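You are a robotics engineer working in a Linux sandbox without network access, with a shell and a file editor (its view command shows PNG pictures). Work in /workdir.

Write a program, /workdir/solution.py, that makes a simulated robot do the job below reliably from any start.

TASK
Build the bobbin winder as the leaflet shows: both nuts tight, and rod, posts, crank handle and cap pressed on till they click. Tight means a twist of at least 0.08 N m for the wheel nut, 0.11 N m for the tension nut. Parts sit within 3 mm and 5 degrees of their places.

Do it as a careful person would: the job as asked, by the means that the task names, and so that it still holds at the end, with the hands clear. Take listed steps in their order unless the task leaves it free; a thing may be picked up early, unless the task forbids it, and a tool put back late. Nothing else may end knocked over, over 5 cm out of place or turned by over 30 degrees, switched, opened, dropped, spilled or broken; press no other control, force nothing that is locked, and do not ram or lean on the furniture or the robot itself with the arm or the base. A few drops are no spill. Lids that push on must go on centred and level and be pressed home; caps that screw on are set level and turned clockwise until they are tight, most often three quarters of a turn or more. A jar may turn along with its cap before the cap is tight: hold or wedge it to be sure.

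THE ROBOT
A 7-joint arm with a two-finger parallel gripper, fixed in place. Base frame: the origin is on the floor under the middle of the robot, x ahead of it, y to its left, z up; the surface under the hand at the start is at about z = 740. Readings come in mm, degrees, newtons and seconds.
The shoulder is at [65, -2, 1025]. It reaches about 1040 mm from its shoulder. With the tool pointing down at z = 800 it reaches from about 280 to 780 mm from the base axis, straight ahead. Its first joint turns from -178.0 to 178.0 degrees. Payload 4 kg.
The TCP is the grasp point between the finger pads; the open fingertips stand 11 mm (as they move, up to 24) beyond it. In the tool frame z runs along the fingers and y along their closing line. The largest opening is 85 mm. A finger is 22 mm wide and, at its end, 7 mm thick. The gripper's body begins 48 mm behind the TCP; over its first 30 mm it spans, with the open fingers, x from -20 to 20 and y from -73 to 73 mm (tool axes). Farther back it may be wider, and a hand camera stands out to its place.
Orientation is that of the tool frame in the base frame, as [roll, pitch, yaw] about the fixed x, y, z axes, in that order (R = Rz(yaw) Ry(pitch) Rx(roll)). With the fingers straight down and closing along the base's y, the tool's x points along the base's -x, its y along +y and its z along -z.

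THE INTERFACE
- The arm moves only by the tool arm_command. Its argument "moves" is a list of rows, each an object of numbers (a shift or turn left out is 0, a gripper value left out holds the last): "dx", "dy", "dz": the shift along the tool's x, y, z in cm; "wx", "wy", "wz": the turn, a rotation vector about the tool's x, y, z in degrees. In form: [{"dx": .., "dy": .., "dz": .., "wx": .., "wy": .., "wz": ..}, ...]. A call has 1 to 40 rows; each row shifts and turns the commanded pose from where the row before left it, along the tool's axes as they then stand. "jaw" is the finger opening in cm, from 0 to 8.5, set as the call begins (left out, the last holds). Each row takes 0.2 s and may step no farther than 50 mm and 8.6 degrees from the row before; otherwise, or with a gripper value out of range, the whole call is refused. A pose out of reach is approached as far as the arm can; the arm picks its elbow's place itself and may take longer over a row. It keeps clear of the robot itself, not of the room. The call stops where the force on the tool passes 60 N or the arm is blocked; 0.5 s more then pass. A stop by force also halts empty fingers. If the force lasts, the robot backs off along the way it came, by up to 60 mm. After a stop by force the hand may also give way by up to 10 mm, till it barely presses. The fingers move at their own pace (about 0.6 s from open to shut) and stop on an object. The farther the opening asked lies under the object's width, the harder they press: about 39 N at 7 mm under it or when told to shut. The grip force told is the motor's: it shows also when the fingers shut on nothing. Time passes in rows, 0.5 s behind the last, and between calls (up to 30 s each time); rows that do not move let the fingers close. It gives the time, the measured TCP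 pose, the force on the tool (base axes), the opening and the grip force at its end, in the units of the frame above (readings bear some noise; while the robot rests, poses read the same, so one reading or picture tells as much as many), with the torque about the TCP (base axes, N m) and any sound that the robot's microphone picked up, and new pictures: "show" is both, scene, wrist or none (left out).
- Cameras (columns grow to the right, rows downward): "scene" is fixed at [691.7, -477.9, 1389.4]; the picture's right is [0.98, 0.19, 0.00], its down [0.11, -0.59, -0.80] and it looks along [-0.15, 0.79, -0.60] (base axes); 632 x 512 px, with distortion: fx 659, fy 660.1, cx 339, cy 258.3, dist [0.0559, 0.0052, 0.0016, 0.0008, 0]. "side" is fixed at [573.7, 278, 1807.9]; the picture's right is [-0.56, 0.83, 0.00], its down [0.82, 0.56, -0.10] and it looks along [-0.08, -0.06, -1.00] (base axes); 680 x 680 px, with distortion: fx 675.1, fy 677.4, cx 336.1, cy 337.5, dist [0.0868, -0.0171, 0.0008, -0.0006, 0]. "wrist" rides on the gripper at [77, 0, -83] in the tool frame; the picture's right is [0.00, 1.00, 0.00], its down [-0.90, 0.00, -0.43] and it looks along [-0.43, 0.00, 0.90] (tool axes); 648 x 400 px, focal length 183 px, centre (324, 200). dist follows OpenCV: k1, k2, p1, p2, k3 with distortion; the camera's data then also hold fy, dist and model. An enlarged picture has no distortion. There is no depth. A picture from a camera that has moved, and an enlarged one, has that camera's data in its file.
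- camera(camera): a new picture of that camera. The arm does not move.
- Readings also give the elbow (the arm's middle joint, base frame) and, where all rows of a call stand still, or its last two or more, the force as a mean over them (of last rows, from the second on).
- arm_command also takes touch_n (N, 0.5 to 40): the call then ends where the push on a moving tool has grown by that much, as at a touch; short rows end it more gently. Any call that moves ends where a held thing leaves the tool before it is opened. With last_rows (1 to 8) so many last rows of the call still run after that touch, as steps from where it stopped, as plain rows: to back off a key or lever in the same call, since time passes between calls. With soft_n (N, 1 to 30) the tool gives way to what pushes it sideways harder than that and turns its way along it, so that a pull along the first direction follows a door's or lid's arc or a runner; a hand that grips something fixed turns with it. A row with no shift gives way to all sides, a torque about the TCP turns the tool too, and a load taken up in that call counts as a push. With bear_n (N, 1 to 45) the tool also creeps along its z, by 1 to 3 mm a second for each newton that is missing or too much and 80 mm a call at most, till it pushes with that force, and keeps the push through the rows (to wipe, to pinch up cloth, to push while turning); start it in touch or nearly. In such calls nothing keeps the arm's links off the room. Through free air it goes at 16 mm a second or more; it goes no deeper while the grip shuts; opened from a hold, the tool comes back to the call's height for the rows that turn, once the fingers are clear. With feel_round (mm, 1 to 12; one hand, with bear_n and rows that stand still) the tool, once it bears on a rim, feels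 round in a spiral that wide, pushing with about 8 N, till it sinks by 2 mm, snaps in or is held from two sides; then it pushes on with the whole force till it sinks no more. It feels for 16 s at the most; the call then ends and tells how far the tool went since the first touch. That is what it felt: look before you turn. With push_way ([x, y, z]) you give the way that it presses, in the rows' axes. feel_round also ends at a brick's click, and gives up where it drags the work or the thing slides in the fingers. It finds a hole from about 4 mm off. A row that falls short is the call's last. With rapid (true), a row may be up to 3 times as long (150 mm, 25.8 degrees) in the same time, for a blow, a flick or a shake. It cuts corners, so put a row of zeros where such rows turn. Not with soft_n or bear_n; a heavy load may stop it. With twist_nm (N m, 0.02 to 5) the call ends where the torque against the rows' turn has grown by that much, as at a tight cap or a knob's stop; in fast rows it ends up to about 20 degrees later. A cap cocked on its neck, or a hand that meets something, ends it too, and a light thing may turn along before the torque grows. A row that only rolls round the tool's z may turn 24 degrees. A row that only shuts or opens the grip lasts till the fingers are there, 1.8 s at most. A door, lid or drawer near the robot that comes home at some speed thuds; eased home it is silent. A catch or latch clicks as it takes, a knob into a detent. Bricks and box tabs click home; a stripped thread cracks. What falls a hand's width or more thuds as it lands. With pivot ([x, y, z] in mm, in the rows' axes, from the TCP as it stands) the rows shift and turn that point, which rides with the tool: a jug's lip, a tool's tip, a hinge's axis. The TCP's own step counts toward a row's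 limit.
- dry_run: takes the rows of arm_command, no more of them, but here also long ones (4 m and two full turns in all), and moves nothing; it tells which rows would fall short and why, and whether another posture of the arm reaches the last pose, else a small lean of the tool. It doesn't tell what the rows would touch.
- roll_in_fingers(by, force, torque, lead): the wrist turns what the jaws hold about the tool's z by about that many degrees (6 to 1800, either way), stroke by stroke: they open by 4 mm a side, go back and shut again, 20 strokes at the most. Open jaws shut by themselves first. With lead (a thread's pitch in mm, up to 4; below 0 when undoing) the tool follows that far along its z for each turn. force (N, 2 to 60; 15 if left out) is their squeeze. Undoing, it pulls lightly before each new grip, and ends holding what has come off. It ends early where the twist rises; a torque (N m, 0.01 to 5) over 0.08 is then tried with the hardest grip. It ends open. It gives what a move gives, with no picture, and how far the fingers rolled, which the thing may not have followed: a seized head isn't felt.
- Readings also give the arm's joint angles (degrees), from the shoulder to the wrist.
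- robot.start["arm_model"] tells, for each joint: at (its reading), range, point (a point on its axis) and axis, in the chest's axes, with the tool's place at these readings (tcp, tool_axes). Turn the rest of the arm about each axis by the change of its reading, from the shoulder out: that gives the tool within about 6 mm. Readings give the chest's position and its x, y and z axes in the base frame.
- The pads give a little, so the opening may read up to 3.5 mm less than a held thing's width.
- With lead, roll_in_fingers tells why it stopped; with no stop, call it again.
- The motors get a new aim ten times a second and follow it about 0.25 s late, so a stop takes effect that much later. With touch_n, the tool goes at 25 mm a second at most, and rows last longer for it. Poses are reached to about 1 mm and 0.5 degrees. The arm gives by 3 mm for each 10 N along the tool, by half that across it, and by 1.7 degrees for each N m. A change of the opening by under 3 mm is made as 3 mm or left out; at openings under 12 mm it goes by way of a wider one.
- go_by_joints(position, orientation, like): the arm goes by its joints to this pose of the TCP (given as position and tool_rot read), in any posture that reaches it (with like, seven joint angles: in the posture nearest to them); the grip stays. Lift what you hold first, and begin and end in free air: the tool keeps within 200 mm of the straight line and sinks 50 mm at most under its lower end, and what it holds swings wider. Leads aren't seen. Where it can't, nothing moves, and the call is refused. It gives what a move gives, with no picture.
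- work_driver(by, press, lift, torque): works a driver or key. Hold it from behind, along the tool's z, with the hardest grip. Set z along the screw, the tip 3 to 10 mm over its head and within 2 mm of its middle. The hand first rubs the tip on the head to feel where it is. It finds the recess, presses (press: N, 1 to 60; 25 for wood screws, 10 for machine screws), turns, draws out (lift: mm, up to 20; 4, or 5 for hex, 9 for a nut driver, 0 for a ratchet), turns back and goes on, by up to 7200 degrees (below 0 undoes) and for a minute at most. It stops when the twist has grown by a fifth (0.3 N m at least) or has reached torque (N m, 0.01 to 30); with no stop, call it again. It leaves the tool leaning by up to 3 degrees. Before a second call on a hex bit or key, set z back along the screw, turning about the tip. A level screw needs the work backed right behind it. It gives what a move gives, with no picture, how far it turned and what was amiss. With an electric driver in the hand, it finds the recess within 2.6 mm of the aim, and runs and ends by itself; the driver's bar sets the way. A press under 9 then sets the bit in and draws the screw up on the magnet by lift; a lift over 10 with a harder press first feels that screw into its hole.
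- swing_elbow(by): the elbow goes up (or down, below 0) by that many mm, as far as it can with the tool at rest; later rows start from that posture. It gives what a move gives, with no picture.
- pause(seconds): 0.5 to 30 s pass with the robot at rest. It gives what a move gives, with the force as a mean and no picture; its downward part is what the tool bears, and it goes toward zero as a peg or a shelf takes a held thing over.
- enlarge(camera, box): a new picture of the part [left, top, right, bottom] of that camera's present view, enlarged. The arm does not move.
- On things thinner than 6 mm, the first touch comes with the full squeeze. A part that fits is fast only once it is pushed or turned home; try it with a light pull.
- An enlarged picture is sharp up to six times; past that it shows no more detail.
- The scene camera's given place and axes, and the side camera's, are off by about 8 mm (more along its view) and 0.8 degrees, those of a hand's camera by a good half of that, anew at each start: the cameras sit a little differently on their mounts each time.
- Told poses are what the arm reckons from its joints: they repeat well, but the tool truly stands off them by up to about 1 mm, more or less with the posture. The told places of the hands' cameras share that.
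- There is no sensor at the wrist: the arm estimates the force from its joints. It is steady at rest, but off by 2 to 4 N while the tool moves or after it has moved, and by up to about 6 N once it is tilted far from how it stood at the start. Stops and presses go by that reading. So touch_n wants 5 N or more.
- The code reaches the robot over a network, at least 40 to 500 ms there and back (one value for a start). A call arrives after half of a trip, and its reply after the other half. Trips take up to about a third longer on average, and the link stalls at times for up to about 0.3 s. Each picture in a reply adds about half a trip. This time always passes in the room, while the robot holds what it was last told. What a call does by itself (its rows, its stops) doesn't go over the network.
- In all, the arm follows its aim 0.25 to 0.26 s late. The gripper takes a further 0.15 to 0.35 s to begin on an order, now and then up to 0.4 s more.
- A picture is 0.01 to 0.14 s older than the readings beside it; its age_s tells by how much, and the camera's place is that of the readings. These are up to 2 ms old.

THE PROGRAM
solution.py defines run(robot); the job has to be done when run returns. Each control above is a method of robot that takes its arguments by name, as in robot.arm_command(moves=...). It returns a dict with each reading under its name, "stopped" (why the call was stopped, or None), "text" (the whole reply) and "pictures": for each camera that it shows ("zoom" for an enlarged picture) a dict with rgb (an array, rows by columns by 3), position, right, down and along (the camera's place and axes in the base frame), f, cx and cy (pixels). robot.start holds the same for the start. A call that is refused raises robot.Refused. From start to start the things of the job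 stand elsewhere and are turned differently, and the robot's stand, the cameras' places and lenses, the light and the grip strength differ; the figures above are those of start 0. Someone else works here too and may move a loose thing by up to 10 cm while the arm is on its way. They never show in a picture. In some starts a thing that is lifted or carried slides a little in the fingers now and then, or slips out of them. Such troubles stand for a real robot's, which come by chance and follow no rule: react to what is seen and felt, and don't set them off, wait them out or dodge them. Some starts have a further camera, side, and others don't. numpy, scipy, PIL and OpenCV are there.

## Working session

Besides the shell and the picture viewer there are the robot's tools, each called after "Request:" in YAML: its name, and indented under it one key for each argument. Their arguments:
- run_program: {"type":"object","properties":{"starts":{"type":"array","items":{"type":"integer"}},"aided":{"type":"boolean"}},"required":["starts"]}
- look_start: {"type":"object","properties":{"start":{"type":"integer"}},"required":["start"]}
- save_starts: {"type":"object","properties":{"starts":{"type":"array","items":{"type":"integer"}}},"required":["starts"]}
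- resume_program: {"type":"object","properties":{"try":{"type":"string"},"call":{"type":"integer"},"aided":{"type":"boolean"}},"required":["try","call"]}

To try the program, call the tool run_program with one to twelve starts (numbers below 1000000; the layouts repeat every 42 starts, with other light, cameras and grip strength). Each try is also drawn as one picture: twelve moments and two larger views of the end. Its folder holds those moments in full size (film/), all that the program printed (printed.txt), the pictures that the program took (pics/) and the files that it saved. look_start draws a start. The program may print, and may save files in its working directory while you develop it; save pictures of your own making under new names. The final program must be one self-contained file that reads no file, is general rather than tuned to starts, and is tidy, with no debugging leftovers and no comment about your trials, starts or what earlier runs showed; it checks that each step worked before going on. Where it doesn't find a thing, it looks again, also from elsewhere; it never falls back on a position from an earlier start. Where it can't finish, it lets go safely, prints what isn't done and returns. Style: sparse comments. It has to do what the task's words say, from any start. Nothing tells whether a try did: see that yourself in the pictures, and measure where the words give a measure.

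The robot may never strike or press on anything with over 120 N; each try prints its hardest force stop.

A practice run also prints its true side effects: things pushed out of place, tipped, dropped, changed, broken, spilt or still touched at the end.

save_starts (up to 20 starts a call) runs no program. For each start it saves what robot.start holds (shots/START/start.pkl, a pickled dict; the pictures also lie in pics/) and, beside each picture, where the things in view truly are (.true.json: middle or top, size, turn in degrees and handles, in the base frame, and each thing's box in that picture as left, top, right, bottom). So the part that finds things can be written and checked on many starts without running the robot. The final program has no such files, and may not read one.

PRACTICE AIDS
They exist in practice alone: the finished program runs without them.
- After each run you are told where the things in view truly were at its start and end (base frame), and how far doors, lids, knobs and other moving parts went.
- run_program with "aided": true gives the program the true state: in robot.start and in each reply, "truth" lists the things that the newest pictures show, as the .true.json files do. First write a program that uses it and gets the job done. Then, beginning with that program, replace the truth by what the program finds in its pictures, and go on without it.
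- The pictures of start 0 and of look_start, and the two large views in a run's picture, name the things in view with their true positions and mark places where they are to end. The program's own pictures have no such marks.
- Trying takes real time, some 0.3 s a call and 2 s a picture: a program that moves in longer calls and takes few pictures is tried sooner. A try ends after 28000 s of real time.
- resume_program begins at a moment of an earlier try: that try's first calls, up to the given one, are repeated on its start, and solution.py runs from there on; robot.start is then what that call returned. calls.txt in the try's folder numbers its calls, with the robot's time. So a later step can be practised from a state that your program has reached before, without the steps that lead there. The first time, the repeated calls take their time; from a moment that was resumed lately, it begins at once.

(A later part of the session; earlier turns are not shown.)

```bash
cd /workdir && cat src/60_* src/62_*
```

```text
# ---------------------------------------------------------------- the table and what is on it

class Room:
    def __init__(self):
        self.table = self.base = self.rack = self.leaflet = self.white = None
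        self.loose, self.built = [], []

    def solids(self, *but):
        things = [self.table, self.base, self.rack, self.leaflet, *self.built, *self.loose]
        solids = [solid for thing in things if thing and thing not in but for solid in thing.solids()]
        if self.table and self.table not in but:
            wall = self.table.pose @ frame((0, TABLE.half[1] + 210, 400))
            solids.append(Solid(wall, (900, 200, 600)))
        return solids

    def screens(self, *but):
        return [slab.solids()[0] for slab in (self.base, self.rack, self.leaflet) if slab not in but]

    def fit_slab(self, slab, poses, views):
        """The best fit from these rough poses, with a liking for the first."""
        solids = self.screens(slab) + [solid for thing in self.built for solid in thing.solids()]
        poses = [best_pose(slab.shape, yawed(pose, span(2.5, 0.5)), views, level_shifts(16, 2),
                           solids=solids, step=3, exact=True) for pose in poses]
        poses = [fitted(slab.shape, pose, views, [3, 3, 0.01, 1], solids) for pose in poses]
        return max(poses, key=lambda p: agreement(slab.shape, p, views, solids) + 0.05 * (p is poses[0]))

    def fit_furniture(self, views):
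        rough = rough_layout(views, self.table)
        for old, new in ((self.base, rough.base), (self.rack, rough.rack)):
            if old.pose[:3, 0] @ new.pose[:3, 0] < 0:
                new.pose = new.pose @ HALF_TURN
        self.leaflet.pose = self.fit_slab(self.leaflet, [rough.leaflet.pose], views)
        pose = self.fit_slab(self.base, [self.base.pose, rough.base.pose], views)
        if np.abs(carry(pose - self.base.pose, BASE.corners)).max() > 1.3:
            self.move_base(pose)
        self.rack.pose = self.fit_slab(self.rack, [self.rack.pose, rough.rack.pose], views)
        self.table.pose = self.fit_slab(self.table, [self.table.pose], views)
        ground = self.ground(20)
        self.white = np.median(colours_at(views, ground[ground[..., 2] == self.table.place[2]]), axis=0)

    def floor(self, points):
        """Height of the surface under points."""
        return np.select([self.base.inset(points) > 0, self.rack.inset(points) > 0],
                         [self.base.place[2], self.rack.place[2]], self.table.place[2])

    def ground(self, step):
        """An array of points on the surfaces, over the whole table."""
        x, y = (span(half, step) for half in TABLE.half)
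        points = carry(self.table.pose, grid(x, y, [0]))
        points[:, 2] = self.floor(points)
        return points.reshape(len(x), len(y), 3)

    def part(self, shape):
        return next((thing for thing in self.built if thing.shape is shape), None)

    def turn_wheel(self, by):
        change = about(self.part(WHEEL).place, turn(Z, by))
        for thing in filter(None, map(self.part, (WHEEL, HANDLE))):
            thing.pose = change @ thing.pose

    def move_base(self, pose):
        change = pose @ inv(self.base.pose)
        for thing in (self.base, *self.built):
            thing.pose = change @ thing.pose


def plan_view(view, points, solids=()):
    """Colours at a square array of points, and where the view shows them."""
    few = points[::3, ::3]
    seen = view.shows(few.reshape(-1, 3), solids).reshape(few.shape[:2])
    seen = ndimage.binary_erosion(seen, np.ones((3, 3)), border_value=1).repeat(3, 0).repeat(3, 1)
    return sample(view.rgb, view.project(points)), seen[:len(points), :points.shape[1]]


def find_slab(shape, views, centre, reach, hue=None, cell=3.0):
    """The level pose near the centre, and at its height, whose outline the views bear out best."""
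    steps = span(reach, cell)
    size, mid = len(steps), len(steps) // 2
    points = centre + np.dstack([*np.meshgrid(steps, steps), np.zeros((size, size))])
    layers, count = 0, 0.3
    for view in views:
        rgb, seen = plan_view(view, points)
        tint = np.log(rgb + 12.0) @ (hue or (0, 0, 0))
        tint = np.clip(tint - np.median(tint[seen & (rgb.sum(2) > np.percentile(rgb.sum(2), 70))]), 0, 0.3)
        layers = layers + np.dstack([View(rgb, None, 1, (0, 0)).grain, tint]) * seen[..., None]
        count = count + seen[..., None]
    layers = cv2.GaussianBlur((layers / count).astype(np.float32), (0, 0), 1.0)
    a, b = np.round(shape.half / cell).astype(int)
    found = []
    for yaw in np.arange(0, 180, np.degrees(1.5 / max(a, b))):
        turned = cv2.warpAffine(layers, cv2.getRotationMatrix2D((mid, mid), yaw, 1), (size, size))
        grain = turned[..., :2] @ turn(Z, 2 * yaw)[:2, 0].astype(np.float32)
        ends, sides = cv2.blur(grain, (1, 2 * b + 1))[b:-b], -cv2.blur(grain, (2 * a + 1, 1))[:, a:-a]
        score = (ends[:, :-2 * a] + ends[:, 2 * a:] + sides[:-2 * b] + sides[2 * b:]
                 + 3 * cv2.blur(turned[..., 2], (2 * a + 1, 2 * b + 1))[b:-b, a:-a])
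        row, column = np.unravel_index(score.argmax(), score.shape)
        found.append((score.max(), yaw, steps[column + a], steps[row + b]))
    _, yaw, x, y = max(found)
    return Thing(shape, frame(centre, turn(Z, yaw)) @ frame((x, y, 0)))


def find_leaflet(table, views):
    """The leaflet stands on the table's far half and leans back."""
    pose = table.pose @ frame(1.5 * Z, turn(X, LEAFLET_SLOPE)) @ frame((0, LEAFLET.half[1], 0))
    shifts = grid(span(160, 4), np.arange(40, 150, 4), [0]) @ table.pose[:3, :3].T
    return Thing(LEAFLET, best_pose(LEAFLET, yawed(pose, span(10, 2)), views, shifts, step=5, exact=True))


def rough_layout(views, table):
    room = Room()
    room.table = table
    if table.pose[:3, 1] @ table.place < 0:
        table.pose = table.pose @ HALF_TURN
    room.base = find_slab(BASE, views, table.place + BASE.thickness * Z, 520, hue=(-1, 1, 0))
    room.rack = find_slab(RACK, views, table.place + RACK.thickness * Z, 520, hue=(1, 0, -1))
    room.leaflet = find_leaflet(table, views)
    return room
# ---------------------------------------------------------------- finding the parts

CELL = 2.0
LIKELY, SURE = 0.26, 0.33  # agreements from which a part counts as seen
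TINTS = {"bare": (0, 0), "grey": (-0.03, 0.13), "yellow": (0.2, -0.5), "red": (0.75, -0.35),
         "blue": (-0.35, 0.6), "green": (-0.42, 0.17)}  # redness and blueness beside the table's


def colours(rgb):
    """Redness, blueness and lightness, as logarithms."""
    return np.log(rgb + np.float32(10)) @ np.float32([[1, -0.5, 0.3], [-1, -0.5, 0.4], [0, 1, 0.3]])


def oddness(room, views, ground):
    """How unlike the bare surface each ground point looks from most sides; over 1 is telling."""
    levels, layers = ground[..., 2], []
    for view in views:
        seen = view.shows(ground.reshape(-1, 3) + 0.3 * Z, room.screens()).reshape(levels.shape)
        colour = colours(sample(view.rgb, view.project(ground))) / np.float32([0.05, 0.05, 0.4])
        odd = np.full(levels.shape, np.nan, np.float32)
        for level in np.unique(levels):
            here = ndimage.binary_erosion(seen & (levels == level))
            if here.sum() < 500:
                continue
            plain = np.median(colour[here], axis=0)
            for tolerance in (6, 3, 1.5):
                weight = here / (1 + (norm(colour - plain, axis=2) / tolerance) ** 4)
                sums = np.dstack([colour * weight[..., None], weight])
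                sums = cv2.blur(cv2.blur(sums, (31, 31)), (31, 31))
                plain = (sums[..., :3] + 0.02 * plain) / (sums[..., 3:] + 0.02)
            miss = norm(colour - plain, axis=2)[here]
            odd[here] = miss / (0.9 + 1.8 * np.median(miss))
        layers.append(odd)
    layers = np.sort(layers, axis=0)
    middle = np.maximum(np.isfinite(layers).sum(0) - 1, 0) // 2
    return np.nan_to_num(np.take_along_axis(layers, middle[None], 0)[0])


def blobs(room, views):
    """Groups of ground points where something may lie."""
    ground = room.ground(CELL)
    odd = oddness(room, views, ground) > 1
    odd = ndimage.binary_opening(ndimage.binary_closing(odd, iterations=2) | odd, np.ones((3, 3)))
    odd, groups = ndimage.binary_dilation(odd), []
    for level in np.unique(ground[..., 2]):
        labels, count = ndimage.label(odd & (ground[..., 2] == level))
        groups += [ground[labels == k + 1] for k in range(count)]
    return groups


def colours_at(views, points):
    return np.vstack([colours(sample(view.rgb, view.project(points)[None])[0])[view.shows(points)]
                      for view in views])


def tint_share(shape, found):
    """Share of these colours, told beside the table's, that suit the shape."""
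    nearest = norm(found[:, None, :2] - list(TINTS.values()), axis=2).argmin(1)
    suits = [name in shape.tint or 0.3 * (name == "bare" and shape.tint is STEEL) for name in TINTS]
    return np.array(suits)[nearest].sum() / (len(found) + 1)


def mouth_evidence(shape, pose, views):
    """Above 0 where the open end looks dark in its middle and the shut end does not."""
    total = 0.0
    for (z, sign), view in itertools.product(((0, 1), (shape.height, -1)), views):
        rings = [carry(pose, circle(r, z, 12)[0]) for r in (1.5, 4.6)]
        facing = -sign * pose[:3, 2] @ unit(view.eye - rings[0][0])
        if facing > 0.25 and view.shows(np.vstack(rings)).all():
            inner, outer = (np.median(colours_at([view], ring)[:, 2]) for ring in rings)
            total += sign * facing * np.clip((outer - inner) / 0.22 - 1, -1, 2)
    return total


class Guess(Thing):
    """A thing with the evidence for it."""

    def __init__(self, shape, pose, views, white=None):
        super().__init__(shape, pose)
        traces = [Trace(shape, pose, view) for view in views]
        play = grid([0, -1, 1], [0, -1, 1])[:, None]
        support = sum((t.support(0.002 * t.view.focal * play) * (1 - 0.08 * norm(play[:, 0], axis=1))).max()
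                      for t in traces)
        length = sum(t.lengths.sum() for t in traces) * (0.7 if shape is SPRING else 1)
        if white is not None:
            found = colours_at(views, carry(pose, shape.skin(4) * [0.8, 0.8, 1])) - white
            support *= np.interp(tint_share(shape, found), [0.1, 0.45], [0.4, 1])
        self.agreement, self.score = support / (length + 20), (support - CHANCE * length) / len(views)
        if shape in (HANDLE, CAP):
            self.score += 15 * mouth_evidence(shape, pose, views) / len(views)

    def unless_beaten(self, other):
        return other if other.agreement > max(SURE, 1.25 * self.agreement) else self


def refined(shape, pose, views, white=None, leeway=0.3):
    if shape is WHEEL:
        pose = max(pose @ frame(rotation=turn(Z, span(180, 1.5))),
                   key=lambda p: sum(Trace(CRANK_PIN, p @ frame(CRANK), v).support()[0] for v in views))
    return Guess(shape, fitted(shape, pose, views, [2, 2, leeway, 5]), views, white)


def guess(shape, spots, coarse, fine, white):
    """The likeliest pose of a part that rests on one of these spots."""
    centre = spots.mean(0)
    yaws = np.arange(0, 180, min(15, 200 / shape.reach))
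    stances = [(0, [0]), (shape.lying, yaws), (180, [0]), (shape.lying, yaws + 180)]
    poses = [best_pose(shape, [shape.resting(centre, tilt, yaw) for yaw in yaws], coarse, spots - centre, step=2.5)
             for tilt, yaws in stances[:2 if shape.either_way else 4]]
    return max((refined(shape, pose, fine, white) for pose in poses), key=lambda g: g.score)


def tilted(thing, views):
    """A thing's pose refined with its tilt and height set free."""
    def placing(x):
        return frame(thing.middle) @ twist(x) @ shifted(thing.pose, -thing.middle)

    x = fit_edges(thing.shape, views, placing, [3, 3, 3, 6, 6, 6], [8, 6, 4, 3, 2])
    return refined(thing.shape, placing(x), views)


def guess_askew(room, shape, centre, reach, views, but=None):
    """The likeliest pose of a part that may lean or lie on other things near the centre."""
    cell, solids = round(np.clip(shape.reach / 12, 1.8, 3.5), 1), room.solids(room.table, but)
    coarse, medium, fine = ([view.patch(centre, reach + shape.reach + 25, scale, solids) for view in views]
                            for scale in (1.8 / cell, 2, 3.5))
    poses = [shape.resting(centre * LEVEL + Z * height, tilt, yaw)
             for height in np.arange(room.table.place[2] + cell, centre[2] + 10, 3 * cell)
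             for tilt in range(0, 97 if shape.either_way else 181, 12)
             for yaw in np.linspace(0, 360, 1 + int(30 * np.sin(np.radians(tilt))), endpoint=False)]
    shifts = grid(span(reach, cell), span(reach, cell), span(cell, cell))
    rough = [Thing(shape, pose) for pose in ranked_poses(shape, poses, coarse, shifts, step=1.5 * cell)[:8]]
    guesses = sorted((tilted(end, medium) for thing in rough for end in (thing, thing.reversed())),
                     key=lambda g: -g.score)
    return max((tilted(g, fine) for g in guesses[:8]), key=lambda g: g.score)


def nearest_views(room, views, points):
    views = [view for view in views if view.shows(points, room.screens()).mean() > 0.7]
    return sorted(views, key=lambda view: norm(view.eye - points.mean(0)))[:4]


def racked_parts(room, views, wanted):
    """The parts in the rack's own places; the rack is turned to suit them."""
    options = []
    for rack in (room.rack.pose, room.rack.pose @ HALF_TURN):
        found = []
        for shape, slot in RACK_SLOTS:
            thing = Thing(shape, rack @ frame(slot))
            patches = [view.patch(thing.middle, shape.reach + 10, 2.2, room.screens())
                       for view in nearest_views(room, views, thing.middle[None])]
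            vacant = all(norm(other.place - thing.place) > 12 for other in room.loose)
            if patches and vacant and [g.shape for g in found].count(shape) < wanted.count(shape):
                pose = best_pose(shape, [thing.pose], patches, level_shifts(3, 1))
                part = refined(shape, pose, patches, room.white)
                found += [part] * int(part.agreement > LIKELY)
        options.append((rack, found))
    room.rack.pose, found = max(options, key=lambda option: sum(g.score for g in option[1]))
    return found


def unexplained(spots, solids):
    return spots[np.min([solid.distance(spots + 6 * Z) for solid in solids], 0) > 5.5]


def find_parts(room, views, groups, wanted, white=None):
    """Of the wanted shapes, those on these groups of spots, where the room holds nothing yet."""
    known, sites = room.solids(room.table), []
    for spots in sorted(groups, key=len, reverse=True):
        while True:
            spots = unexplained(spots, known)
            near = len(spots) >= 20 and nearest_views(room, views, spots + 8 * Z)
            if not near:
                break
            centre = spots.mean(0) + 8 * Z
            radius = norm(spots - centre, axis=1).max() + 45
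            coarse, fine = ([view.patch(centre, radius, scale, known) for view in near] for scale in (1, 2.2))
            tints = colours_at(fine, spots + 4 * Z) - room.white
            site = {}
            for shape in sorted(dict.fromkeys(wanted), key=lambda shape: -shape.radius):
                if white is None or tint_share(shape, tints) * len(spots) > (shape.radius / CELL) ** 2 / 2:
                    site[shape] = guess(shape, spots, coarse, fine, white)
                    if shape.radius > 15 and site[shape].agreement > 0.45:
                        break
            best = max(site.values(), key=lambda g: g.score, default=None)
            if not best or best.agreement < LIKELY:
                break
            sites.append({shape: g for shape, g in site.items()
                          if g.agreement > LIKELY and norm((g.middle - best.middle)[:2]) < 12})
            known += best.solids()
    scores = np.array([[site[shape].score if shape in site else 0 for site in sites] for shape in wanted])
    return [sites[k][wanted[i]] for i, k in zip(*linear_sum_assignment(-scores)) if scores[i, k] > 0]
```

```bash
cd /workdir && cat src/65_* src/68_* src/70_*
```

```text
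# ---------------------------------------------------------------- choosing a grasp

PITCHES = [0, 12, 24, 31, 37, 45, 53, 66, 78, 90, 102, 114, 127, 135, 143, 156, 168]
SPINS = frame(rotation=turn(Z, np.arange(0, 360, 7.5)))
Grips = namedtuple("Grips", "poses costs width")  # tool poses in a part's frame, all turned alike
Station = namedtuple("Station", "pose opening drop")
Plan = namedtuple("Plan", "cost width take leave goal")
DEAD_END = 14.0  # cost of a stopover from which a further one is needed


@functools.lru_cache(maxsize=None)
def grips_of(shape):
    """Ways to hold a part: across its axis at many pitches, and by its two ends."""
    radius, low, high = shape.grip
    line = np.linspace(low, high, 30)
    full = (line <= shape.waist[0]) | (line >= shape.waist[1])
    wider = np.array([z for r, a, b in shape.bulk if r > radius + 0.3 for z in np.linspace(a, b, 10)])
    families = []
    for pitch in {*PITCHES, *(-p for p in PITCHES), 180}:
        axes = turn(Y, pitch) @ pointing_down(0)
        across = span(12, 2)
        if 30 < abs(pitch) < 150:
            deepest = radius - 1.7 - PAD_HALF * abs(axes[0, 0])
            across = np.sign(pitch) * (np.array([-8, -5, -3, -1, 0, 1, 2, 4, 7]) - deepest)
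        tips = grid(across, [0], np.arange(low - 6, high + 6, max(1.0, (high - low) / 16)))

        def depth(heights):
            x, _, z = np.moveaxis((heights[:, None] * Z - tips[:, None]) @ axes, -1, 0)
            side = PAD_HALF - np.abs(x)
            return np.min([side, -z, z + PAD_LENGTH - 4, 0.7 * (side - z) - 1], axis=0)

        contact = (np.clip((depth(line) - 1) / 4, 0, 1) * full).mean(1) * (high - low)
        good = (contact >= min(0.8 * (high - low), 2.2)) & (depth(wider) < -1.9).all(1)
        costs = 1.5 * np.exp(-contact / min(high - low, 8)) + 0.04 * (PAD_HALF - depth(line).max(1))
        poses = frame(tips - axes[:, 2] * tip_reach(2 * radius), axes)
        families.append(Grips(poses[good], costs[good], 2 * radius))
    if shape.height < 72:
        tips = grid(np.arange(2.2, max(5.5, min(15, shape.radius - 1))), span(7, 1.75), [shape.height / 2])
        poses = frame(tips - X * tip_reach(shape.height), np.column_stack([Y, Z, X]))
        families.append(Grips(poses, 1.2 + 0.08 * np.abs(tips[:, 1]) + 2 / tips[:, 0], shape.height))
    return [family for family in families if len(family.costs)]


def awkwardness(poses):
    """Cost of the arm's posture and the hand's tilt."""
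    tilt, cant = angle(poses[..., :3, 2], -Z), np.abs(angle(poses[..., :3, 1], Z) - 90)
    return np.where((tilt < 57) & (cant < 17), 1.5 * strain(poses) + tilt / 45 + cant / 12, np.inf)


def finger_room(poses, opening, solids):
    """Least distance of the fingers from the solids, for many poses at once."""
    points = np.vstack([grid(span(11, 5.5), [0, 7], [0]), grid([-11, 11], [0, 7], [-8, -16]),
                        grid(span(5.5, 5.5), [0], [-4, -8]), grid(span(9, 4.5), [13.5], [-5]),
                        grid([-9, 9], [13.5], [-15])]) + [0, opening / 2, tip_reach(opening)]
    points = np.vstack([points, points * [1, -1, 1]]) @ np.swapaxes(poses[:, :3, :3], 1, 2)
    points += poses[:, None, :3, 3]
    room = np.full(len(poses), 9.0)
    for solid in solids:
        room = np.minimum(room, solid.distance(points.reshape(-1, 3)).reshape(len(poses), -1).min(1))
    return room


class Site:
    """A pose of a part, at or a drop above which the hand is to take or leave it."""

    def __init__(self, thing, solids, cost=0.0, drop=0.0, snug=False):
        self.thing, self.cost, self.drop = thing, cost + drop / 6, drop
        self.plays, self.margin = ([3.5, 2.0], 0.7) if snug else ([11.0, 5.0], 1.3)
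        self.pose = shifted(thing.pose, Z * drop)
        self.solids = thing.shape.solids(self.pose) + solids
        self.near = [s for s in self.solids if s.distance(thing.middle[None])[0] < thing.shape.reach + 30]
        self.neighbours = [s for s in self.near if s in solids]

    def spin_costs(self, grips):
        return self.cost + awkwardness(self.pose @ SPINS @ grips.poses[grips.costs.argmin()])

    def stations(self, grips):
        """Costs by grip and way, the tool's poses, and the ways' openings."""
        spins = np.flatnonzero(np.isfinite(self.spin_costs(grips)))
        poses = self.pose @ SPINS[spins] @ grips.poses[:, None]
        flat, costs, openings = poses.reshape(-1, 4, 4), [], grips.width + np.array(self.plays)
        shuts = finger_room(flat, grips.width - 2, self.neighbours) > 0.4
        unease = np.where(shuts, self.cost + awkwardness(flat), np.inf).reshape(poses.shape[:2])
        for opening in openings:
            cost = np.full(len(flat), np.inf)
            free = finger_room(flat, opening, self.near) > self.margin + 0.15
            if free.any():
                beside = finger_room(shifted(flat[free], 3.5 * Z), opening, self.near)
                cost[free] = np.maximum(0, 5 - beside) ** 2 / 8
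            costs.append(cost.reshape(poses.shape[:2]) + unease)
        return np.hstack(costs), np.hstack([poses, poses]), openings.repeat(len(spins))

    def lets_in(self, pose, opening):
        way = shifted(pose, np.array([0, 12, 30])[:, None] * Z)
        return (np.isfinite(strain(way)).all()
                and Body(opening).gap(way, self.solids, self.margin) >= self.margin)


def plan_move(sources, targets, limit=np.inf):
    """The cheapest grasp, if under the limit, that takes a part from a source to a target."""
    options, best, tables = [], None, {}
    for number, grips in enumerate(grips_of(sources[0].thing.shape)):
        least = {site: site.spin_costs(grips).min() for site in sources + targets}
        options += [(least[a] + least[b] + grips.costs.min(), number, grips, (a, b))
                    for a in sources for b in targets]
    for bound, number, grips, ends in sorted(options, key=lambda option: option[0]):
        if bound >= limit - 0.15:
            break
        for site in ends:
            if (site, number) not in tables:
                tables[site, number] = site.stations(grips)
        for _ in range(40):
            total = grips.costs + sum(tables[site, number][0].min(1) for site in ends)
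            k, stations = total.argmin(), []
            if total[k] >= limit:
                break
            for site in ends:
                costs, poses, openings = tables[site, number]
                way = costs[k].argmin()
                if site.lets_in(poses[k, way], openings[way]):
                    stations.append(Station(poses[k, way], openings[way], site.drop))
                else:
                    costs[poses[:, way, 2, 3] < poses[k, way, 2, 3] + 1.5, way] = np.inf
            if len(stations) == 2:
                limit, best = total[k], Plan(total[k], grips.width, *stations, ends[1].thing)
    return best


def free_spots(room, thing, count=3):
    """Bare places on the table, in easy reach and with room round them."""
    ground = room.ground(15).reshape(-1, 3)
    ground = ground[ground[:, 2] == room.table.place[2]]
    clear = np.min([room.table.inset(ground)]
                   + [s.distance(ground + 8 * Z) for s in room.solids(room.table, thing)], axis=0)
    costs = (np.maximum(0, thing.shape.reach + 50 - clear) ** 2 / 400 + norm(ground - thing.middle, axis=1) / 600
             + (np.maximum(0, np.abs(norm((ground - SHOULDER)[:, :2], axis=1) - 480) - 60) / 100) ** 2)
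    costs[clear < thing.shape.reach + 12] = np.inf
    spots = []
    while len(spots) < count and np.isfinite(costs).any():
        spots.append(ground[costs.argmin()])
        costs[norm(ground - spots[-1], axis=1) < 70] = np.inf
    return spots


def sources_of(thing, solids, snug=False):
    drops = (3.5, 4.5, 6) if snug and thing.shape is DISC else (0,)
    return [Site(end, solids, 0, drop, snug) for drop in drops
            for end in (thing, thing.reversed())[:1 + thing.shape.either_way]]


def stopovers(thing, spot, solids, targets, limit):
    """Sites at a spot to put a part down at for a new grasp, with the cost of going on from there."""
    shape, sites, stances = thing.shape, [], []
    if shape not in (GUIDE, ROD, RED_POST):
        stances += [(0, 0), (180, 0)]
    if thing.lies or not shape.either_way:
        stances += [(shape.lying, yaw) for yaw in (180, 135, 225, 90, 270, 0)]
    for tilt, yaw in stances:
        laid = Thing(shape, shape.resting(spot, tilt, yaw + bearing(outward(spot))))
        onward = plan_move(sources_of(laid, solids, shape is DISC), targets, limit)
        cost = onward.cost if onward else DEAD_END
        if cost < limit:
            sites += [Site(laid, solids, cost, drop) for drop in (0, 3, 6)[:3 if tilt == 0 else 1]]
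    return sites


def plan_part(room, thing, goal, most_drop, moved, snug=False):
    """The next move that brings a part to its goal, or nearer to it."""
    solids = room.solids(thing)
    sources = sources_of(thing, solids, snug)
    targets = [Site(goal, solids, 0, drop) for drop in (0, 3, 6, 10, 16) if drop <= most_drop]
    direct, roundabout = plan_move(sources, targets), None
    if direct and (moved > 1 or direct.cost < 4.5):
        return direct
    cost = direct.cost if direct else np.inf
    for spot in free_spots(room, thing):
        staged = plan_move(sources, stopovers(thing, spot, solids, targets, cost - 1.5), cost + 1.5)
        if staged and staged.cost < DEAD_END:
            return staged
        roundabout = roundabout or staged
    return direct or roundabout or (None if snug else plan_part(room, thing, goal, most_drop, moved, True))
# ---------------------------------------------------------------- the leaflet's steps

# A part ends at a height over a place on the base, and first meets its mate a rise above that.
Step = namedtuple("Step", "shape at height rise finish", defaults=[None])
STEPS = [
    Step(COLLAR, AXLE_AT, 0, 48.5),
    Step(COLLAR, SPINDLE_AT, 0, 29.6),
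    Step(WHEEL, AXLE_AT, 10, 38.5),
    Step(SPINDLE, SPINDLE_AT, 10, 19.6),
    Step(WHEEL_NUT, AXLE_AT, 37.5, 11, "screw"),
    Step(HANDLE, CRANK * LEVEL, CRANK[2], 14, "press"),
    Step(DISC, STUD_AT, 7.5, 39.1),
    Step(DISC, STUD_AT, 12.5, 34.1),
    Step(SPRING, STUD_AT, 17.3, 29.3),
    Step(TENSION_NUT, STUD_AT, 33.5, 13.1, "screw"),
    Step(GUIDE, GUIDE_AT, -12, 12, "press"),
    Step(RED_POST, RED_POST_AT, -12, 12, "press"),
    Step(ROD, ROD_AT, -12, 12, "press"),
    Step(SEAT, ROD_AT, 6, 78),
    Step(SPOOL, ROD_AT, 15, 69),
    Step(CAP, ROD_AT, 73, 11, "press"),
    Step(BOBBIN, PEGS_AT[0], 0, 12),
    Step(BOBBIN, PEGS_AT[1], 0, 12),
    Step(BOBBIN, SPINDLE_AT, 46, 12)]
SHORT_OF_HOME = {None: 0.0, "press": 1.5, "screw": 6.2}  # where a part comes to rest by itself


def home_of(step, room):
    carrier = room.part(WHEEL) if step.shape is HANDLE else room.base
    return Thing(step.shape, carrier.pose @ frame(step.at + Z * step.height))
# ---------------------------------------------------------------- moving about

class Pilot:
    """Takes the hand, and what it holds, round everything in the room."""

    def __init__(self, robot):
        self.arm, self.room = Arm(robot), Room()
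        self.held = None  # a Thing whose pose is in the tool frame

    def raised(self, pose, body, height):
        rise = self.room.table.place[2] + height - body.lowest(pose)
        return within_reach(shifted(pose, Z * max(0, rise)))

    def travel(self, target, opening=None):
        arm, solids = self.arm, self.room.solids()
        if not self.held and self.twisted():
            self.untwist()
        now = Body(arm.opening, self.held)
        then = now if opening is None else Body(opening)
        heights = [0, 40, 70, 100, 125, 170, 230, 300]
        if norm((target - arm.aim)[:2, 3]) > 130:
            heights = heights[1 if self.held else 4:]
        for height, bow in sorted(itertools.product(heights, (0, 70, 150)), key=lambda o: o[0] + o[1] / 3):
            a, b = self.raised(arm.aim, now, height), self.raised(target, then, height)
            way = sweep(a, b, bow, 12, 3)
            if all(body.gap(way, solids, 9) >= 9 for body in {now, then}):
                break
        jaw = {} if opening is None else {"jaw": opening / 10}
        if norm(a - arm.aim) > 1:
            arm.glide(between(arm.aim, a))
        arm.glide(sweep(arm.aim, b, bow, 15 if self.held else 42), **jaw)
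        if norm(b - target) > 0.2:
            arm.glide(between(arm.aim, target))

    def twisted(self):
        joints = self.arm.joints
        off = joints - posture(self.arm.aim)
        return abs(joints[2]) > 45 or abs(joints[4]) > 140 or not abs(off[4] + off[6]) < 90

    def untwist(self):
        """Goes up and back to an easy posture."""
        arm = self.arm
        body = Body(arm.opening, self.held)
        for height in (125, 330):
            arm.line(self.raised(arm.aim, body, height))
        place = SHOULDER * LEVEL + 380 * outward(arm.aim[:3, 3]) + Z * arm.aim[2, 3]
        if not arm.go_by_joints(frame(place, leaning(place, 0, 0))):
            raise Setback("the arm could not get back to an easy posture")

    def viewpoint(self, point, size, earlier=(), end_on=None, but=None):
        """A free pose that shows the point from close by, and from elsewhere than earlier views."""
        roll, lean, distance, ahead = grid(span(150, 15), [-25, -12, 0, 12, 22, 32, 42],
                                           [38, 70, 105, 150, 210], [0, 45]).T
        turns = leaning(point, roll, lean)
        poses = frame(point + turns[..., 0] * ahead[:, None] - turns[..., 2] * (size + distance)[:, None],
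                      turns)
        eyes = (poses @ LENS)[:, :3, 3]
        rolled = np.abs((posture(poses) - np.nan_to_num(posture(self.arm.aim)))[:, [4, 6]].sum(1))
        cost = strain(poses) + np.abs(lean) / 30 + distance / 110 + ahead / 200 + rolled / 400
        for view in earlier:
            cost += np.maximum(0, 36 - angle(eyes - point, view.eye - point)) / 15
        if end_on is not None:
            cost += 5 * np.maximum(0, 0.7 - np.abs(unit(eyes - point) @ end_on))
        screens = [solid for solid in self.room.solids(but) if solid.distance(point[None])[0] > 0]
        for way in (Z, X, -X, Y, -Y):
            cost += hidden(screens, point + 6 * way, eyes)
        solids, body = self.room.solids(), Body(WIDE_OPEN)
        for k in np.argsort(cost)[:np.isfinite(cost).sum()]:
            if body.gap(poses[k], solids, 14) >= 14:
                return poses[k]
        raise Setback("no free place to look from")
```

```bash
cd /workdir && cat src/75_* src/90_*
```

```text
# ---------------------------------------------------------------- looking about

class Scout(Pilot):
    """Finds things with the hand's camera."""

    def __init__(self, robot):
        super().__init__(robot)
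        self.heights, self.phantoms = itertools.cycle([380, 310, 350, 260]), []

    def find_layout(self):
        arm = self.arm
        eye = camera_pose(arm.robot.start["pictures"]["scene"])
        centre = eye[:3, 3] + eye[:3, 2] * (TABLE_HEIGHT - eye[2, 3]) / eye[2, 2]
        high = TABLE_HEIGHT + 410
        arm.shift(Z * (high - arm.aim[2, 3]), jaw=WIDE_OPEN / 10)
        views = []
        for aside in (0, -25, 25):
            place = SHOULDER * LEVEL + 340 * turn(Z, aside) @ outward(centre) + Z * high
            arm.go_by_joints(frame(place, leaning(place, 0, 25)))
            views.append(arm.picture())
            for roll in (-110, 110):
                arm.follow(sweep(arm.aim, frame(place, leaning(place, roll, 5))))
                views.append(arm.picture())
            self.room = rough_layout(views, find_slab(TABLE, views, centre, 760))
            if self.fit_mount(views, [5, 4, 3, 2, 2], 0.01) > 0.2:
                return
        raise Setback("the base is not to be seen")

    def fit_mount(self, views, reaches, leeway):
        """Fits the base and the camera's seat on the hand together."""
        base = self.room.base
        x = fit_edges(BASE, views, slid(base.pose), [5, 5, leeway, 2, 3, 3, 5, 0.5, 0.5, 0.5], reaches,
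                      mounting=lambda x: twist(x[4:]))
        self.arm.mount = self.arm.mount @ twist(x[4:])
        base.pose = max((slid(base.pose)(x), slid(base.pose)(x) @ HALF_TURN),
                        key=lambda pose: agreement(BASE, pose, views))
        return agreement(BASE, base.pose, views)

    def base_views(self):
        arm, room, wide, close = self.arm, self.room, [], []
        for roll, height, lean in ((125, 130, 0), (60, 210, 0), (0, 120, 20), (0, 120, -12),
                                   (-60, 120, 0), (-125, 190, 0)):
            place = room.base.place + Z * height
            poses = within_reach(shifted(frame(place, leaning(place, roll, lean)),
                                         np.arange(0, 200, 20)[:, None] * (Z / 2 - outward(place))))
            self.travel(max(poses, key=lambda pose: Body(WIDE_OPEN).gap(pose, room.solids(), 35)), WIDE_OPEN)
            wide.append(arm.picture())
            close += [arm.look(carry(room.base.pose, X * x), 80) for x in (-80, 80)]
        return wide, close

    def refit_base(self):
        room, (wide, close) = self.room, self.base_views()
        pose = room.fit_slab(room.base, [room.base.pose], wide)
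        room.move_base(fitted(BASE, pose, close, [2, 2, 0.01, 1], room.solids(room.table, room.base)))

    def calibrate(self):
        arm, room, (wide, close) = self.arm, self.room, self.base_views()
        mount = arm.mount
        self.fit_mount(wide, [8, 6, 4, 3, 2], 1)
        for view in close:
            view.pose = view.pose @ inv(mount) @ arm.mount
        self.fit_mount(close, [4, 3], 1)
        if self.fit_mount(close, [3, 2, 2], 1) < 0.25:
            raise Setback("the base does not look as the leaflet shows it")
        for slab, under in ((room.table, BASE.thickness), (room.rack, BASE.thickness - RACK.thickness)):
            slab.pose = shifted(slab.pose, Z * (room.base.place[2] - under - slab.place[2]))

    def panoramas(self, marks, count, height):
        """Sharp pictures from high up that together show each mark from several sides."""
        arm, room, offers = self.arm, self.room, []
        solids, screens, body = room.solids(), room.screens(), Body(WIDE_OPEN)
        for x, y, roll in grid(span(400, 100), np.arange(-350, 200, 100), span(120, 60)):
            eye = carry(room.table.pose, (x, y, height))
            turned = leaning(eye, roll, np.interp(norm((eye - SHOULDER)[:2]), [300, 750], [5, 25]))
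            pose = within_reach(frame(eye - turned @ LENS[:3, 3], turned))
            if strain(pose) < 0.5 and body.gap(pose, solids, 40) >= 40:
                view = arm.blank(pose)
                offers.append((pose, view.shows(marks, screens) * (angle(view.eye - marks, Z) < 50)
                               * unit(view.eye - marks)[:, 2]))
        chosen, wanted = [], np.ones(len(marks))
        while offers and len(chosen) < count:
            pose, shown = max(offers, key=lambda offer: offer[1] @ wanted)
            chosen.append((pose, shown))
            wanted *= 1 - 0.7 * shown
            offers = [o for o in offers if norm(((o[0] - pose) @ LENS)[:3, 3]) > 130]
        views = []
        for pose, shown in sorted(chosen, key=lambda offer: bearing(offer[0][:3, 3])):
            if shown.any():
                self.travel(pose, WIDE_OPEN)
                views.append(arm.panorama(marks[shown > 0]))
        return views

    def glance_at_base(self):
        room, views = self.room, [self.arm.picture()]
        solids = room.solids(room.table, room.base) + self.held.shape.solids(self.arm.pose @ self.held.pose)
        if agreement(BASE, fitted(BASE, room.base.pose, views, [1, 1, 0.03, 0.5], solids), views, solids) < 0.2:
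            raise Setback("the base is not where it was")

    def missing(self):
        shapes = list(KIT)
        for thing in self.room.built + self.room.loose:
            shapes.remove(thing.shape)
        return shapes

    def survey(self):
        """Finds every loose part anew, from other heights too if one is missing."""
        before = self.room.base.pose
        self.search(anew=True)
        if self.room.base.pose is not before:
            self.refit_base()
        for _ in range(2):
            if self.missing():
                self.search()

    def search(self, anew=False):
        room, height = self.room, next(self.heights)
        views = self.panoramas(room.ground(30).reshape(-1, 3) + 8 * Z, round(2660 / height), height)
        small = [view.shrunk(4) for view in views]
        if anew:
            room.fit_furniture(small)
            room.loose = []
        room.loose += racked_parts(room, views, self.missing())
        groups = blobs(room, small)
        room.loose += [thing for thing in find_parts(room, views, groups, self.missing(), room.white)
                       if all(norm(thing.middle - place) > 12 for place in self.phantoms)]

        def promise(spots):
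            tints = colours_at(small, spots + 4 * Z) - room.white
            return min(len(spots), 150) * sum(tint_share(shape, tints) for shape in self.missing())

        groups.sort(key=promise, reverse=True)
        if room.part(WHEEL):
            quarter = grid(range(0, 46, 2), range(0, 46, 2), [CRANK[2]])
            groups += [carry(pose, quarter) for pose in yawed(room.part(WHEEL).pose, (0, 90, 180, 270))]
        for spots in groups:
            spots = unexplained(spots, room.solids(room.table))
            if self.missing() and len(spots) >= 20 and np.ptp(spots, axis=0).max() < 170:
                with contextlib.suppress(Setback):
                    self.examine(spots)

    def examine(self, spots):
        """Looks closely for the missing parts on these spots."""
        room, wanted, centre, views = self.room, self.missing(), spots.mean(0) + 8 * Z, []
        size = max(shape.reach for shape in wanted)
        radius = norm(spots - centre, axis=1).max() + size + 15
        for _ in range(2):
            views += self.close_views(centre, 45, radius, earlier=views)
        found = [part for part in find_parts(room, views, [spots], wanted) if part.agreement > SURE]
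        if not found:
            best = max((guess_askew(room, shape, centre, 14 + shape.reach / 2, views) for shape in set(wanted)),
                       key=lambda g: g.score)
            found = [best] * int(best.agreement > SURE)
        room.loose += found

    def close_views(self, point, size, radius, end_on=None, but=None, earlier=()):
        views = []
        for side in (end_on, None):
            self.travel(self.viewpoint(point, size, [*earlier, *views], side, but), WIDE_OPEN)
            views.append(self.arm.look(point, radius))
        return views

    def patches(self, views, thing, radius):
        solids = self.room.solids(self.room.table, thing)
        return [[view.patch(thing.middle, radius, scale, solids) for view in views] for scale in (1.5, 4)]

    def inspect(self, thing):
        """Looks closely at a loose part and sets its pose right."""
        shape, views, radius = thing.shape, [], thing.shape.reach + 16
        end_on = thing.axis if thing.lies and shape in (HANDLE, CAP) else None
        mistakable = shape in (HANDLE, CAP) or shape is GUIDE and thing.lies
        turns = [about(thing.middle, turn(Z, yaw)) for yaw in span(24 * thing.lies, 4)]
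        for _ in range(2):
            views += self.close_views(thing.middle, thing.top - thing.middle[2], radius, end_on, thing, views)
            coarse, fine = self.patches(views, thing, radius)
            poses = [best_pose(shape, turns @ end.pose, coarse, level_shifts(10, 1), step=2)
                     for end in (thing, thing.reversed())[:1 + mistakable]]
            best = max((refined(shape, pose, fine) for pose in poses), key=lambda g: g.score)
            best = best.unless_beaten(tilted(best, fine))
            if best.agreement > SURE and (end_on is None or mouth_evidence(shape, best.pose, fine) > 0.3):
                break
        if best.agreement < SURE:
            best = best.unless_beaten(guess_askew(self.room, shape, thing.middle, 16, views, thing))
        if best.agreement < LIKELY:
            self.phantoms.append(thing.middle)
            raise Setback(f"the {shape.name} is not where it was")
        thing.pose = best.pose
# ---------------------------------------------------------------- the job

class Builder(Handler):
    def __init__(self, robot):
        super().__init__(robot)
        self.troubles = (Setback, robot.Refused)
        self.to_do = list(STEPS)

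    def bring(self, step):
        room, shape = self.room, step.shape
        goal = Thing(shape, shifted(home_of(step, room).pose, Z * SHORT_OF_HOME[step.finish]))
        things = sorted((thing for thing in room.loose if thing.shape is shape),
                        key=lambda thing: norm(thing.place - goal.place))
        for thing in things:
            for moved in range(4):
                self.inspect(thing)
                plan = plan_part(room, thing, goal, (step.rise - SHORT_OF_HOME[step.finish]) / 3, moved)
                if not plan:
                    break
                self.take(thing, plan)
                if plan.goal is goal:
                    return self.insert(step, plan)
                self.set_down(plan)
                thing = plan.goal
        raise Setback(f"there is no way to take the {shape.name}" if things
                      else f"no {shape.name} is to be seen")

    def secure(self, step, thing, clicked):
        """Presses or screws a part home, and sees that it is there."""
        firm = not step.finish or step.finish == "press" and clicked
        for _ in range(4):
            high = self.check(thing, step.rise)
            if high is None:
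                self.room.built.remove(thing)
                raise Setback(f"the {step.shape.name} is not at its place")
            if firm and high < 2.5:
                return
            if step.finish == "screw":
                firm = self.tighten(thing, high)
            else:
                firm = self.press(thing, high, 52 if step.finish else 10) or firm
        raise Setback(f"the {step.shape.name} would not go home")

    def do(self, step):
        room, clicks = self.room, self.arm.clicks
        if len(room.built) + len(self.to_do) == len(STEPS):
            if step.shape not in self.missing() or self.check(home_of(step, room), step.rise) is None:
                if step.shape is HANDLE:
                    self.turn_crank()
                self.bring(step)
            room.built.append(home_of(step, room))
        self.secure(step, room.built[-1], self.arm.clicks > clicks)
        self.to_do.pop(0)

    def persist(self, action, *arguments):
        """Does something; after a setback frees the hand, looks about anew and tries again."""
        for attempt in range(6):
            try:
                if attempt and self.room.white is not None:
                    self.withdraw()
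                    self.survey()
                return action(*arguments)
            except self.troubles as trouble:
                print(f"Setback: {trouble}.")
        raise Setback("too many setbacks")

    def prepare(self):
        self.find_layout()
        self.calibrate()
        self.survey()

    def build(self):
        try:
            self.persist(self.prepare)
            for step in STEPS:
                self.persist(self.do, step)
            self.persist(self.turn_crank)
            print("The bobbin winder is built.")
        except Setback:
            print("Not done:", ", ".join(step.shape.name for step in self.to_do) or "setting the crank straight")
        finally:
            if self.room.table:
                with contextlib.suppress(*self.troubles):
                    self.withdraw()


def run(robot):
    Builder(robot).build()
```

```bash
cd /workdir && cat src/80_*
```

```text
# ---------------------------------------------------------------- handling parts

GIVE = 0.3  # how far the arm yields outward at a light touch
PECKS = sorted(grid(span(4.4, 1.1), span(2.2, 1.1), [0]), key=lambda p: norm((p + 0.1 * X) * [1, 2.2, 0]))


class Handler(Scout):
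    """Takes parts up, sets them down and fits them."""

    def __init__(self, robot):
        super().__init__(robot)
        self.taken_at, self.width, self.first_fit = None, 0.0, 0.0

    def lower(self, pose, step, touch):
        """Goes to the pose unless the hand meets something; tells how far above it the hand stays."""
        arm = self.arm
        before = arm.force
        for _ in range(4):
            start = arm.pose
            if (arm.line(pose, step, touch_n=touch) or norm(arm.force - before) > 0.6 * touch
                    or norm((arm.pose - start)[:3, 3]) < 1):
                break
        return arm.pose[2, 3] - pose[2, 3]

    def ease(self, clear=0.0):
        self.arm.shift(Z * (self.arm.pose[2, 3] - self.arm.aim[2, 3] + clear))

    def rise(self, by):
        self.arm.glide(within_reach(between(self.arm.aim, shifted(self.arm.aim, Z * by), 8)))

    def reach_round(self, thing, pose, opening):
        """Brings the open fingers down beside a thing."""
        clear = thing.top + 10 - Body(opening).lowest(pose)
        self.travel(within_reach(shifted(pose, Z * clear)), opening)
        high = self.lower(pose, 3, 9)
        if high > 1.5 and self.arm.stopped:
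            self.rise(clear)
            raise Setback(f"the fingers met something beside the {thing.shape.name}")
        if abs(high) > 0.9 and not self.arm.stopped:
            self.arm.shift(-high * Z)

    def take(self, thing, plan):
        arm, (pose, opening, drop) = self.arm, plan.take
        self.reach_round(thing, pose, opening)
        if drop:
            self.lower(shifted(pose, -drop * Z), 1, 6)
            self.ease(0.4 + tip_reach(plan.width) - tip_reach(opening))
        arm.jaw(0)
        if not -4 < arm.opening - plan.width < 1.5:
            found = arm.opening
            arm.jaw(opening)
            self.rise(thing.shape.height + 20)
            raise Setback(f"the fingers shut to {found:.1f} mm in place of the {thing.shape.name}")
        self.room.loose.remove(thing)
        planned = inv(plan.leave.pose) @ shifted(plan.goal.pose, Z * plan.leave.drop)
        off = (inv(arm.pose) @ shifted(pose, -drop * Z))[:3, 3]
        self.held, self.width = Thing(thing.shape, shifted(planned, off * [1, 0, 1])), arm.opening
        self.taken_at = arm.pose
        self.first_fit = self.gauge([(0.1, 0, 0), (3.5, 0, 0)], 0.3)
        self.rise(25)

    def holding(self):
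        return self.held and self.arm.opening > max(2.0, self.width - 4)

    def let_go(self, opening):
        arm = self.arm
        thing = Thing(self.held.shape, arm.pose @ self.held.pose)
        arm.jaw(opening)
        self.held = None
        self.rise(thing.top + 12 - Body(opening).lowest(arm.aim))

    def withdraw(self):
        """Lifts the hand clear, and lays anything that it holds on a bare place."""
        arm = self.arm
        if self.held and not self.holding():
            self.held = None
        arm.line(self.raised(arm.aim, Body(arm.opening, self.held), 130), 8)
        if self.held:
            thing = Thing(self.held.shape, self.taken_at @ self.held.pose)
            spot = free_spots(self.room, thing)[0]
            slew = turn(Z, bearing(outward(spot)) - bearing(outward(thing.middle)))
            pose = shifted(about(thing.middle, slew) @ self.taken_at, spot - thing.middle)
            pose = shifted(pose, Z * (spot[2] - Body(arm.opening, self.held).lowest(pose)))
            self.travel(within_reach(shifted(pose, 25 * Z)))
            self.lower(within_reach(pose), 1.5, 6)
            self.let_go(arm.opening + 10)
        arm.line(self.raised(arm.aim, Body(arm.opening), 170))

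    def gauge(self, leeways, enough):
        """Sees how the held part sits, with more leeway across, along and in tilt till it fits."""
        arm, held, shape = self.arm, self.held, self.held.shape
        if not self.holding():
            raise Setback(f"the {shape.name} has slipped out")
        view = arm.look(carry(arm.pose, held.middle), shape.reach + 10)
        tool, pad, best = arm.pose, Z * (tip_reach(arm.opening) - 7), None
        coarse, fine = ([view.patch(carry(tool, held.middle), shape.reach + 14, scale, self.room.solids())]
                        for scale in (2, 5))
        for across, along, tilt in leeways:
            poses = [tool @ about(pad, turn(Y, a)) @ held.pose for a in span(tilt, 4)]
            shifts = grid(span(across, 0.7), [0], span(along, 0.8)) @ tool[:3, :3].T
            rough = inv(tool) @ best_pose(shape, poses, coarse, shifts, step=2, exact=True)

            def placing(x):
                return tool @ frame(x[:3]) @ about(pad, turn(Y, x[3])) @ rough

            spread = [1 if across else 0.03, 0.5, 1 if along else 0.03, 2 if tilt else 0.3]
            seen = Guess(shape, placing(fit_edges(shape, fine, placing, spread, [6, 4, 3, 2])), fine)
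            if not best or seen.score > best.score + 0.15 * abs(best.score) + 8:
                best = seen
            if best.agreement > enough:
                break
        held.pose = inv(tool) @ best.pose
        return best.agreement

    def regauge(self):
        self.gauge([(0, 0.1, 0), (0, 10, 0), (8, 10, 0), (8, 10, 24)], 0.75 * max(self.first_fit, SURE))

    def gauge_by_touch(self, early):
        """Sets right the held part's distance from the camera, if it touched far too early or late."""
        sight = unit(self.held.middle - LENS[:3, 3])
        slope = self.arm.pose[2, :3] @ sight
        telling = 1.5 < abs(early) < 8 and abs(slope) > 0.35
        if telling:
            self.held.pose = shifted(self.held.pose, -early / slope * sight)
        return telling

    def aim_for(self, goal, like):
        """The tool pose, turned much like the given one, that puts the held part at the goal."""
        axes = swing(like[:3, :3] @ self.held.axis, goal.axis) @ like[:3, :3]
        return frame(goal.place - axes @ self.held.place, axes)

    def set_down(self, plan):
        self.travel(shifted(plan.leave.pose, 16 * Z))
        self.regauge()
        pose = shifted(self.aim_for(plan.goal, plan.leave.pose), Z * plan.leave.drop)
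        self.lower(shifted(pose, -0.7 * Z), 1.5, 6)
        self.let_go(plan.leave.opening)
        self.room.loose.append(plan.goal)

    def least_height(self, pose, heights, opening):
        """The first of these heights over a pose at which the hand has room to let go."""
        solids, bodies = self.room.solids(), [Body(self.arm.opening), Body(opening)]
        for height in heights:
            if all(body.gap(shifted(pose, Z * height), solids, 0.3) >= 0.3 for body in bodies):
                return height
        raise Setback(f"the {self.held.shape.name} sits too deep in the fingers")

    def insert(self, step, plan):
        """Lowers the held part on to its pin or into its hole, trying round about if it meets the rim."""
        arm, (like, opening, drop), short = self.arm, plan.leave, SHORT_OF_HOME[step.finish]
        depth, misses = 16 if step.at is AXLE_AT else 8.5, 0
        self.travel(within_reach(shifted(like, Z * (step.rise - short - drop + 16))))
        self.glance_at_base()
        for _ in range(18):
            self.regauge()
            pose = self.aim_for(home_of(step, self.room), like)
            end = self.least_height(pose, np.arange(short + drop, step.rise - 3, 0.5), opening)
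            pose = shifted(pose, turn(Z, bearing(like[:3, 0])) @ PECKS[misses] - GIVE * outward(like[:3, 3]))
            self.lower(shifted(pose, Z * (step.rise + 3)), 4, 8)
            if not arm.stopped:
                arm.rest()
                arm.aim = between(arm.aim, arm.pose, count=2)[0]
            push = 0 if end > short else 2.5 if step.finish else 0.7
            high = self.lower(shifted(pose, Z * (end - push)), 1.2, 7) + end - push
            if high < max(end + 2.2, step.rise - depth) and high < step.rise - 2.2:
                break
            arm.line(shifted(pose, Z * (max(high, step.rise) + 5)), 5)
            misses = 0 if self.gauge_by_touch(high - step.rise + 0.4) else misses + 1
        else:
            raise Setback(f"the {step.shape.name} would not go on")
        if high > end + 2:
            self.lower(shifted(pose, Z * end), 1.2, 12)
        self.ease()
        self.let_go(opening)

    def upright_pose(self, point, opening, but, leans=(0,), rolls=span(120, 15)):
        """The freest easy tool pose with the fingertips at a point."""
        roll, lean = grid(rolls, leans).T
        axes = leaning(point, roll, lean)
        poses = frame(point - axes[..., 2] * tip_reach(opening), axes)
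        costs = strain(poses) + strain(shifted(poses, 25 * Z)) + np.abs(lean) / 15 + np.abs(roll) / 500
        body, solids = Body(opening), self.room.solids(but, self.room.base)
        for k in np.argsort(costs)[:np.isfinite(costs).sum()]:
            if body.gap(poses[k], solids, 3) >= 3:
                return poses[k]
        raise Setback("there is no room for the hand")

    def press(self, thing, high, force):
        """Presses on a part's top, astride any pin, till it clicks or bears the force; tells if it did."""
        arm, shape = self.arm, thing.shape
        bore = shape.profile[:, 0].min()
        opening = min(2 * bore + 3, 2 * shape.radius - 5) if bore else 0
        top = thing.place + Z * (shape.height + high)
        pose = self.upright_pose(top, opening, thing, span(24, 4))
        self.travel(shifted(pose, 22 * Z), opening)
        clicks, before = arm.clicks, arm.force
        self.lower(shifted(pose, -(high + 3) * Z), 1.5, 6)
        spot = arm.pose[:3, 3]

        def done():
            return arm.clicks > clicks or (arm.force - before)[2] > force

        while not done() and spot[2] - arm.aim[2, 3] < 45 and arm.pose[2, 3] > pose[2, 3] - high - 5:
            if not arm.shift(LEVEL * (spot - arm.pose[:3, 3] + 0.15 * (arm.force - before)) - 2.5 * Z):
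                break
        pressed = done()
        arm.line(shifted(pose, 4 * Z), 4)
        self.rise(20)
        return pressed

    def tighten(self, thing, high):
        """Rolls a nut down its thread; tells whether it stopped hard."""
        arm, width = self.arm, 2 * thing.shape.radius
        nut = Thing(thing.shape, shifted(thing.pose, Z * high))
        self.reach_round(nut, self.upright_pose(nut.place + 3.5 * Z, width, thing, rolls=[-45]), width + 9)
        rolled, tight = 0.0, False
        while not tight and rolled < 3600:
            for by, torque in ((900, 0.2), (90, 0.3)):
                reply = arm.note(arm.robot.roll_in_fingers(by=by, lead=1, torque=torque))
                rolled += max(reply["fingers rolled"], 100)
                if "twist" not in (arm.stopped or ""):
                    break
                tight = True
        arm.aim = arm.pose
        self.rise(25)
        return tight

    def turn_crank(self):
        """Turns the wheel by its crank till that points along the base."""
        arm, room = self.arm, self.room
        wheel, handle = room.part(WHEEL), room.part(HANDLE)
        lever = HANDLE if handle else CRANK_PIN
        for _ in range(4):
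            self.check(handle or wheel)
            by = np.clip(wrap(bearing(room.base.pose[:3, 0]) - bearing(wheel.pose[:3, 0])), -110, 110)
            if abs(by) < (1.8 if handle else 12):
                return
            crank, opening = Thing(lever, wheel.pose @ frame(CRANK)), 2 * lever.radius + 6
            over = np.degrees(np.arcsin(3 / CRANK[0])) * np.sign(by)
            arc = np.array([about(wheel.place, turn(Z, a))
                            for a in (*np.linspace(0, by + over, 3 + int(abs(by + over) / 2.5)), by)])
            ways = [arc @ crank.pose @ frame(Z * (5 + tip_reach(opening)), pointing_down(yaw))
                    for yaw in (0, 180)]
            way = min(ways, key=lambda way: strain(way).max())
            self.reach_round(crank, way[0], opening)
            arm.follow(way[1:], touch_n=12)
            self.rise(lever.height + 10)
            room.turn_wheel(bearing(arm.pose[:3, 0]) - bearing(way[0, :3, 0]))

    def check(self, thing, rise=0.0):
        """How far above its place a built part is seen; None if it is not seen there."""
        room, shape, wheel = self.room, thing.shape, self.room.part(WHEEL)
        poses, radius = [thing.pose], shape.reach + 14 + rise / 3
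        if shape is HANDLE:
            poses = [about(wheel.place, turn(Z, yaw)) @ thing.pose for yaw in span(35, 5)]
            radius += 15
        views = self.close_views(thing.middle, shape.height / 2, radius, but=thing)
        coarse, fine = self.patches(views, thing, radius + 4)
        shifts = grid(span(2, 1), span(2, 1), np.arange(-2, rise + 3))
        seen = refined(shape, best_pose(shape, poses, coarse, shifts, exact=True), fine, leeway=1)
        high = seen.place[2] - thing.place[2]
        if seen.agreement < LIKELY or high < -2.5:
            return None
        if shape in (WHEEL, HANDLE):
            crank = seen.pose[:3, 0] if shape is WHEEL else seen.place - wheel.place
            room.turn_wheel(bearing(crank) - bearing(wheel.pose[:3, 0]))
        if shape is not SPRING and norm((seen.place - thing.place) * LEVEL) > 1.4:
            self.refit_base()
        return high
```

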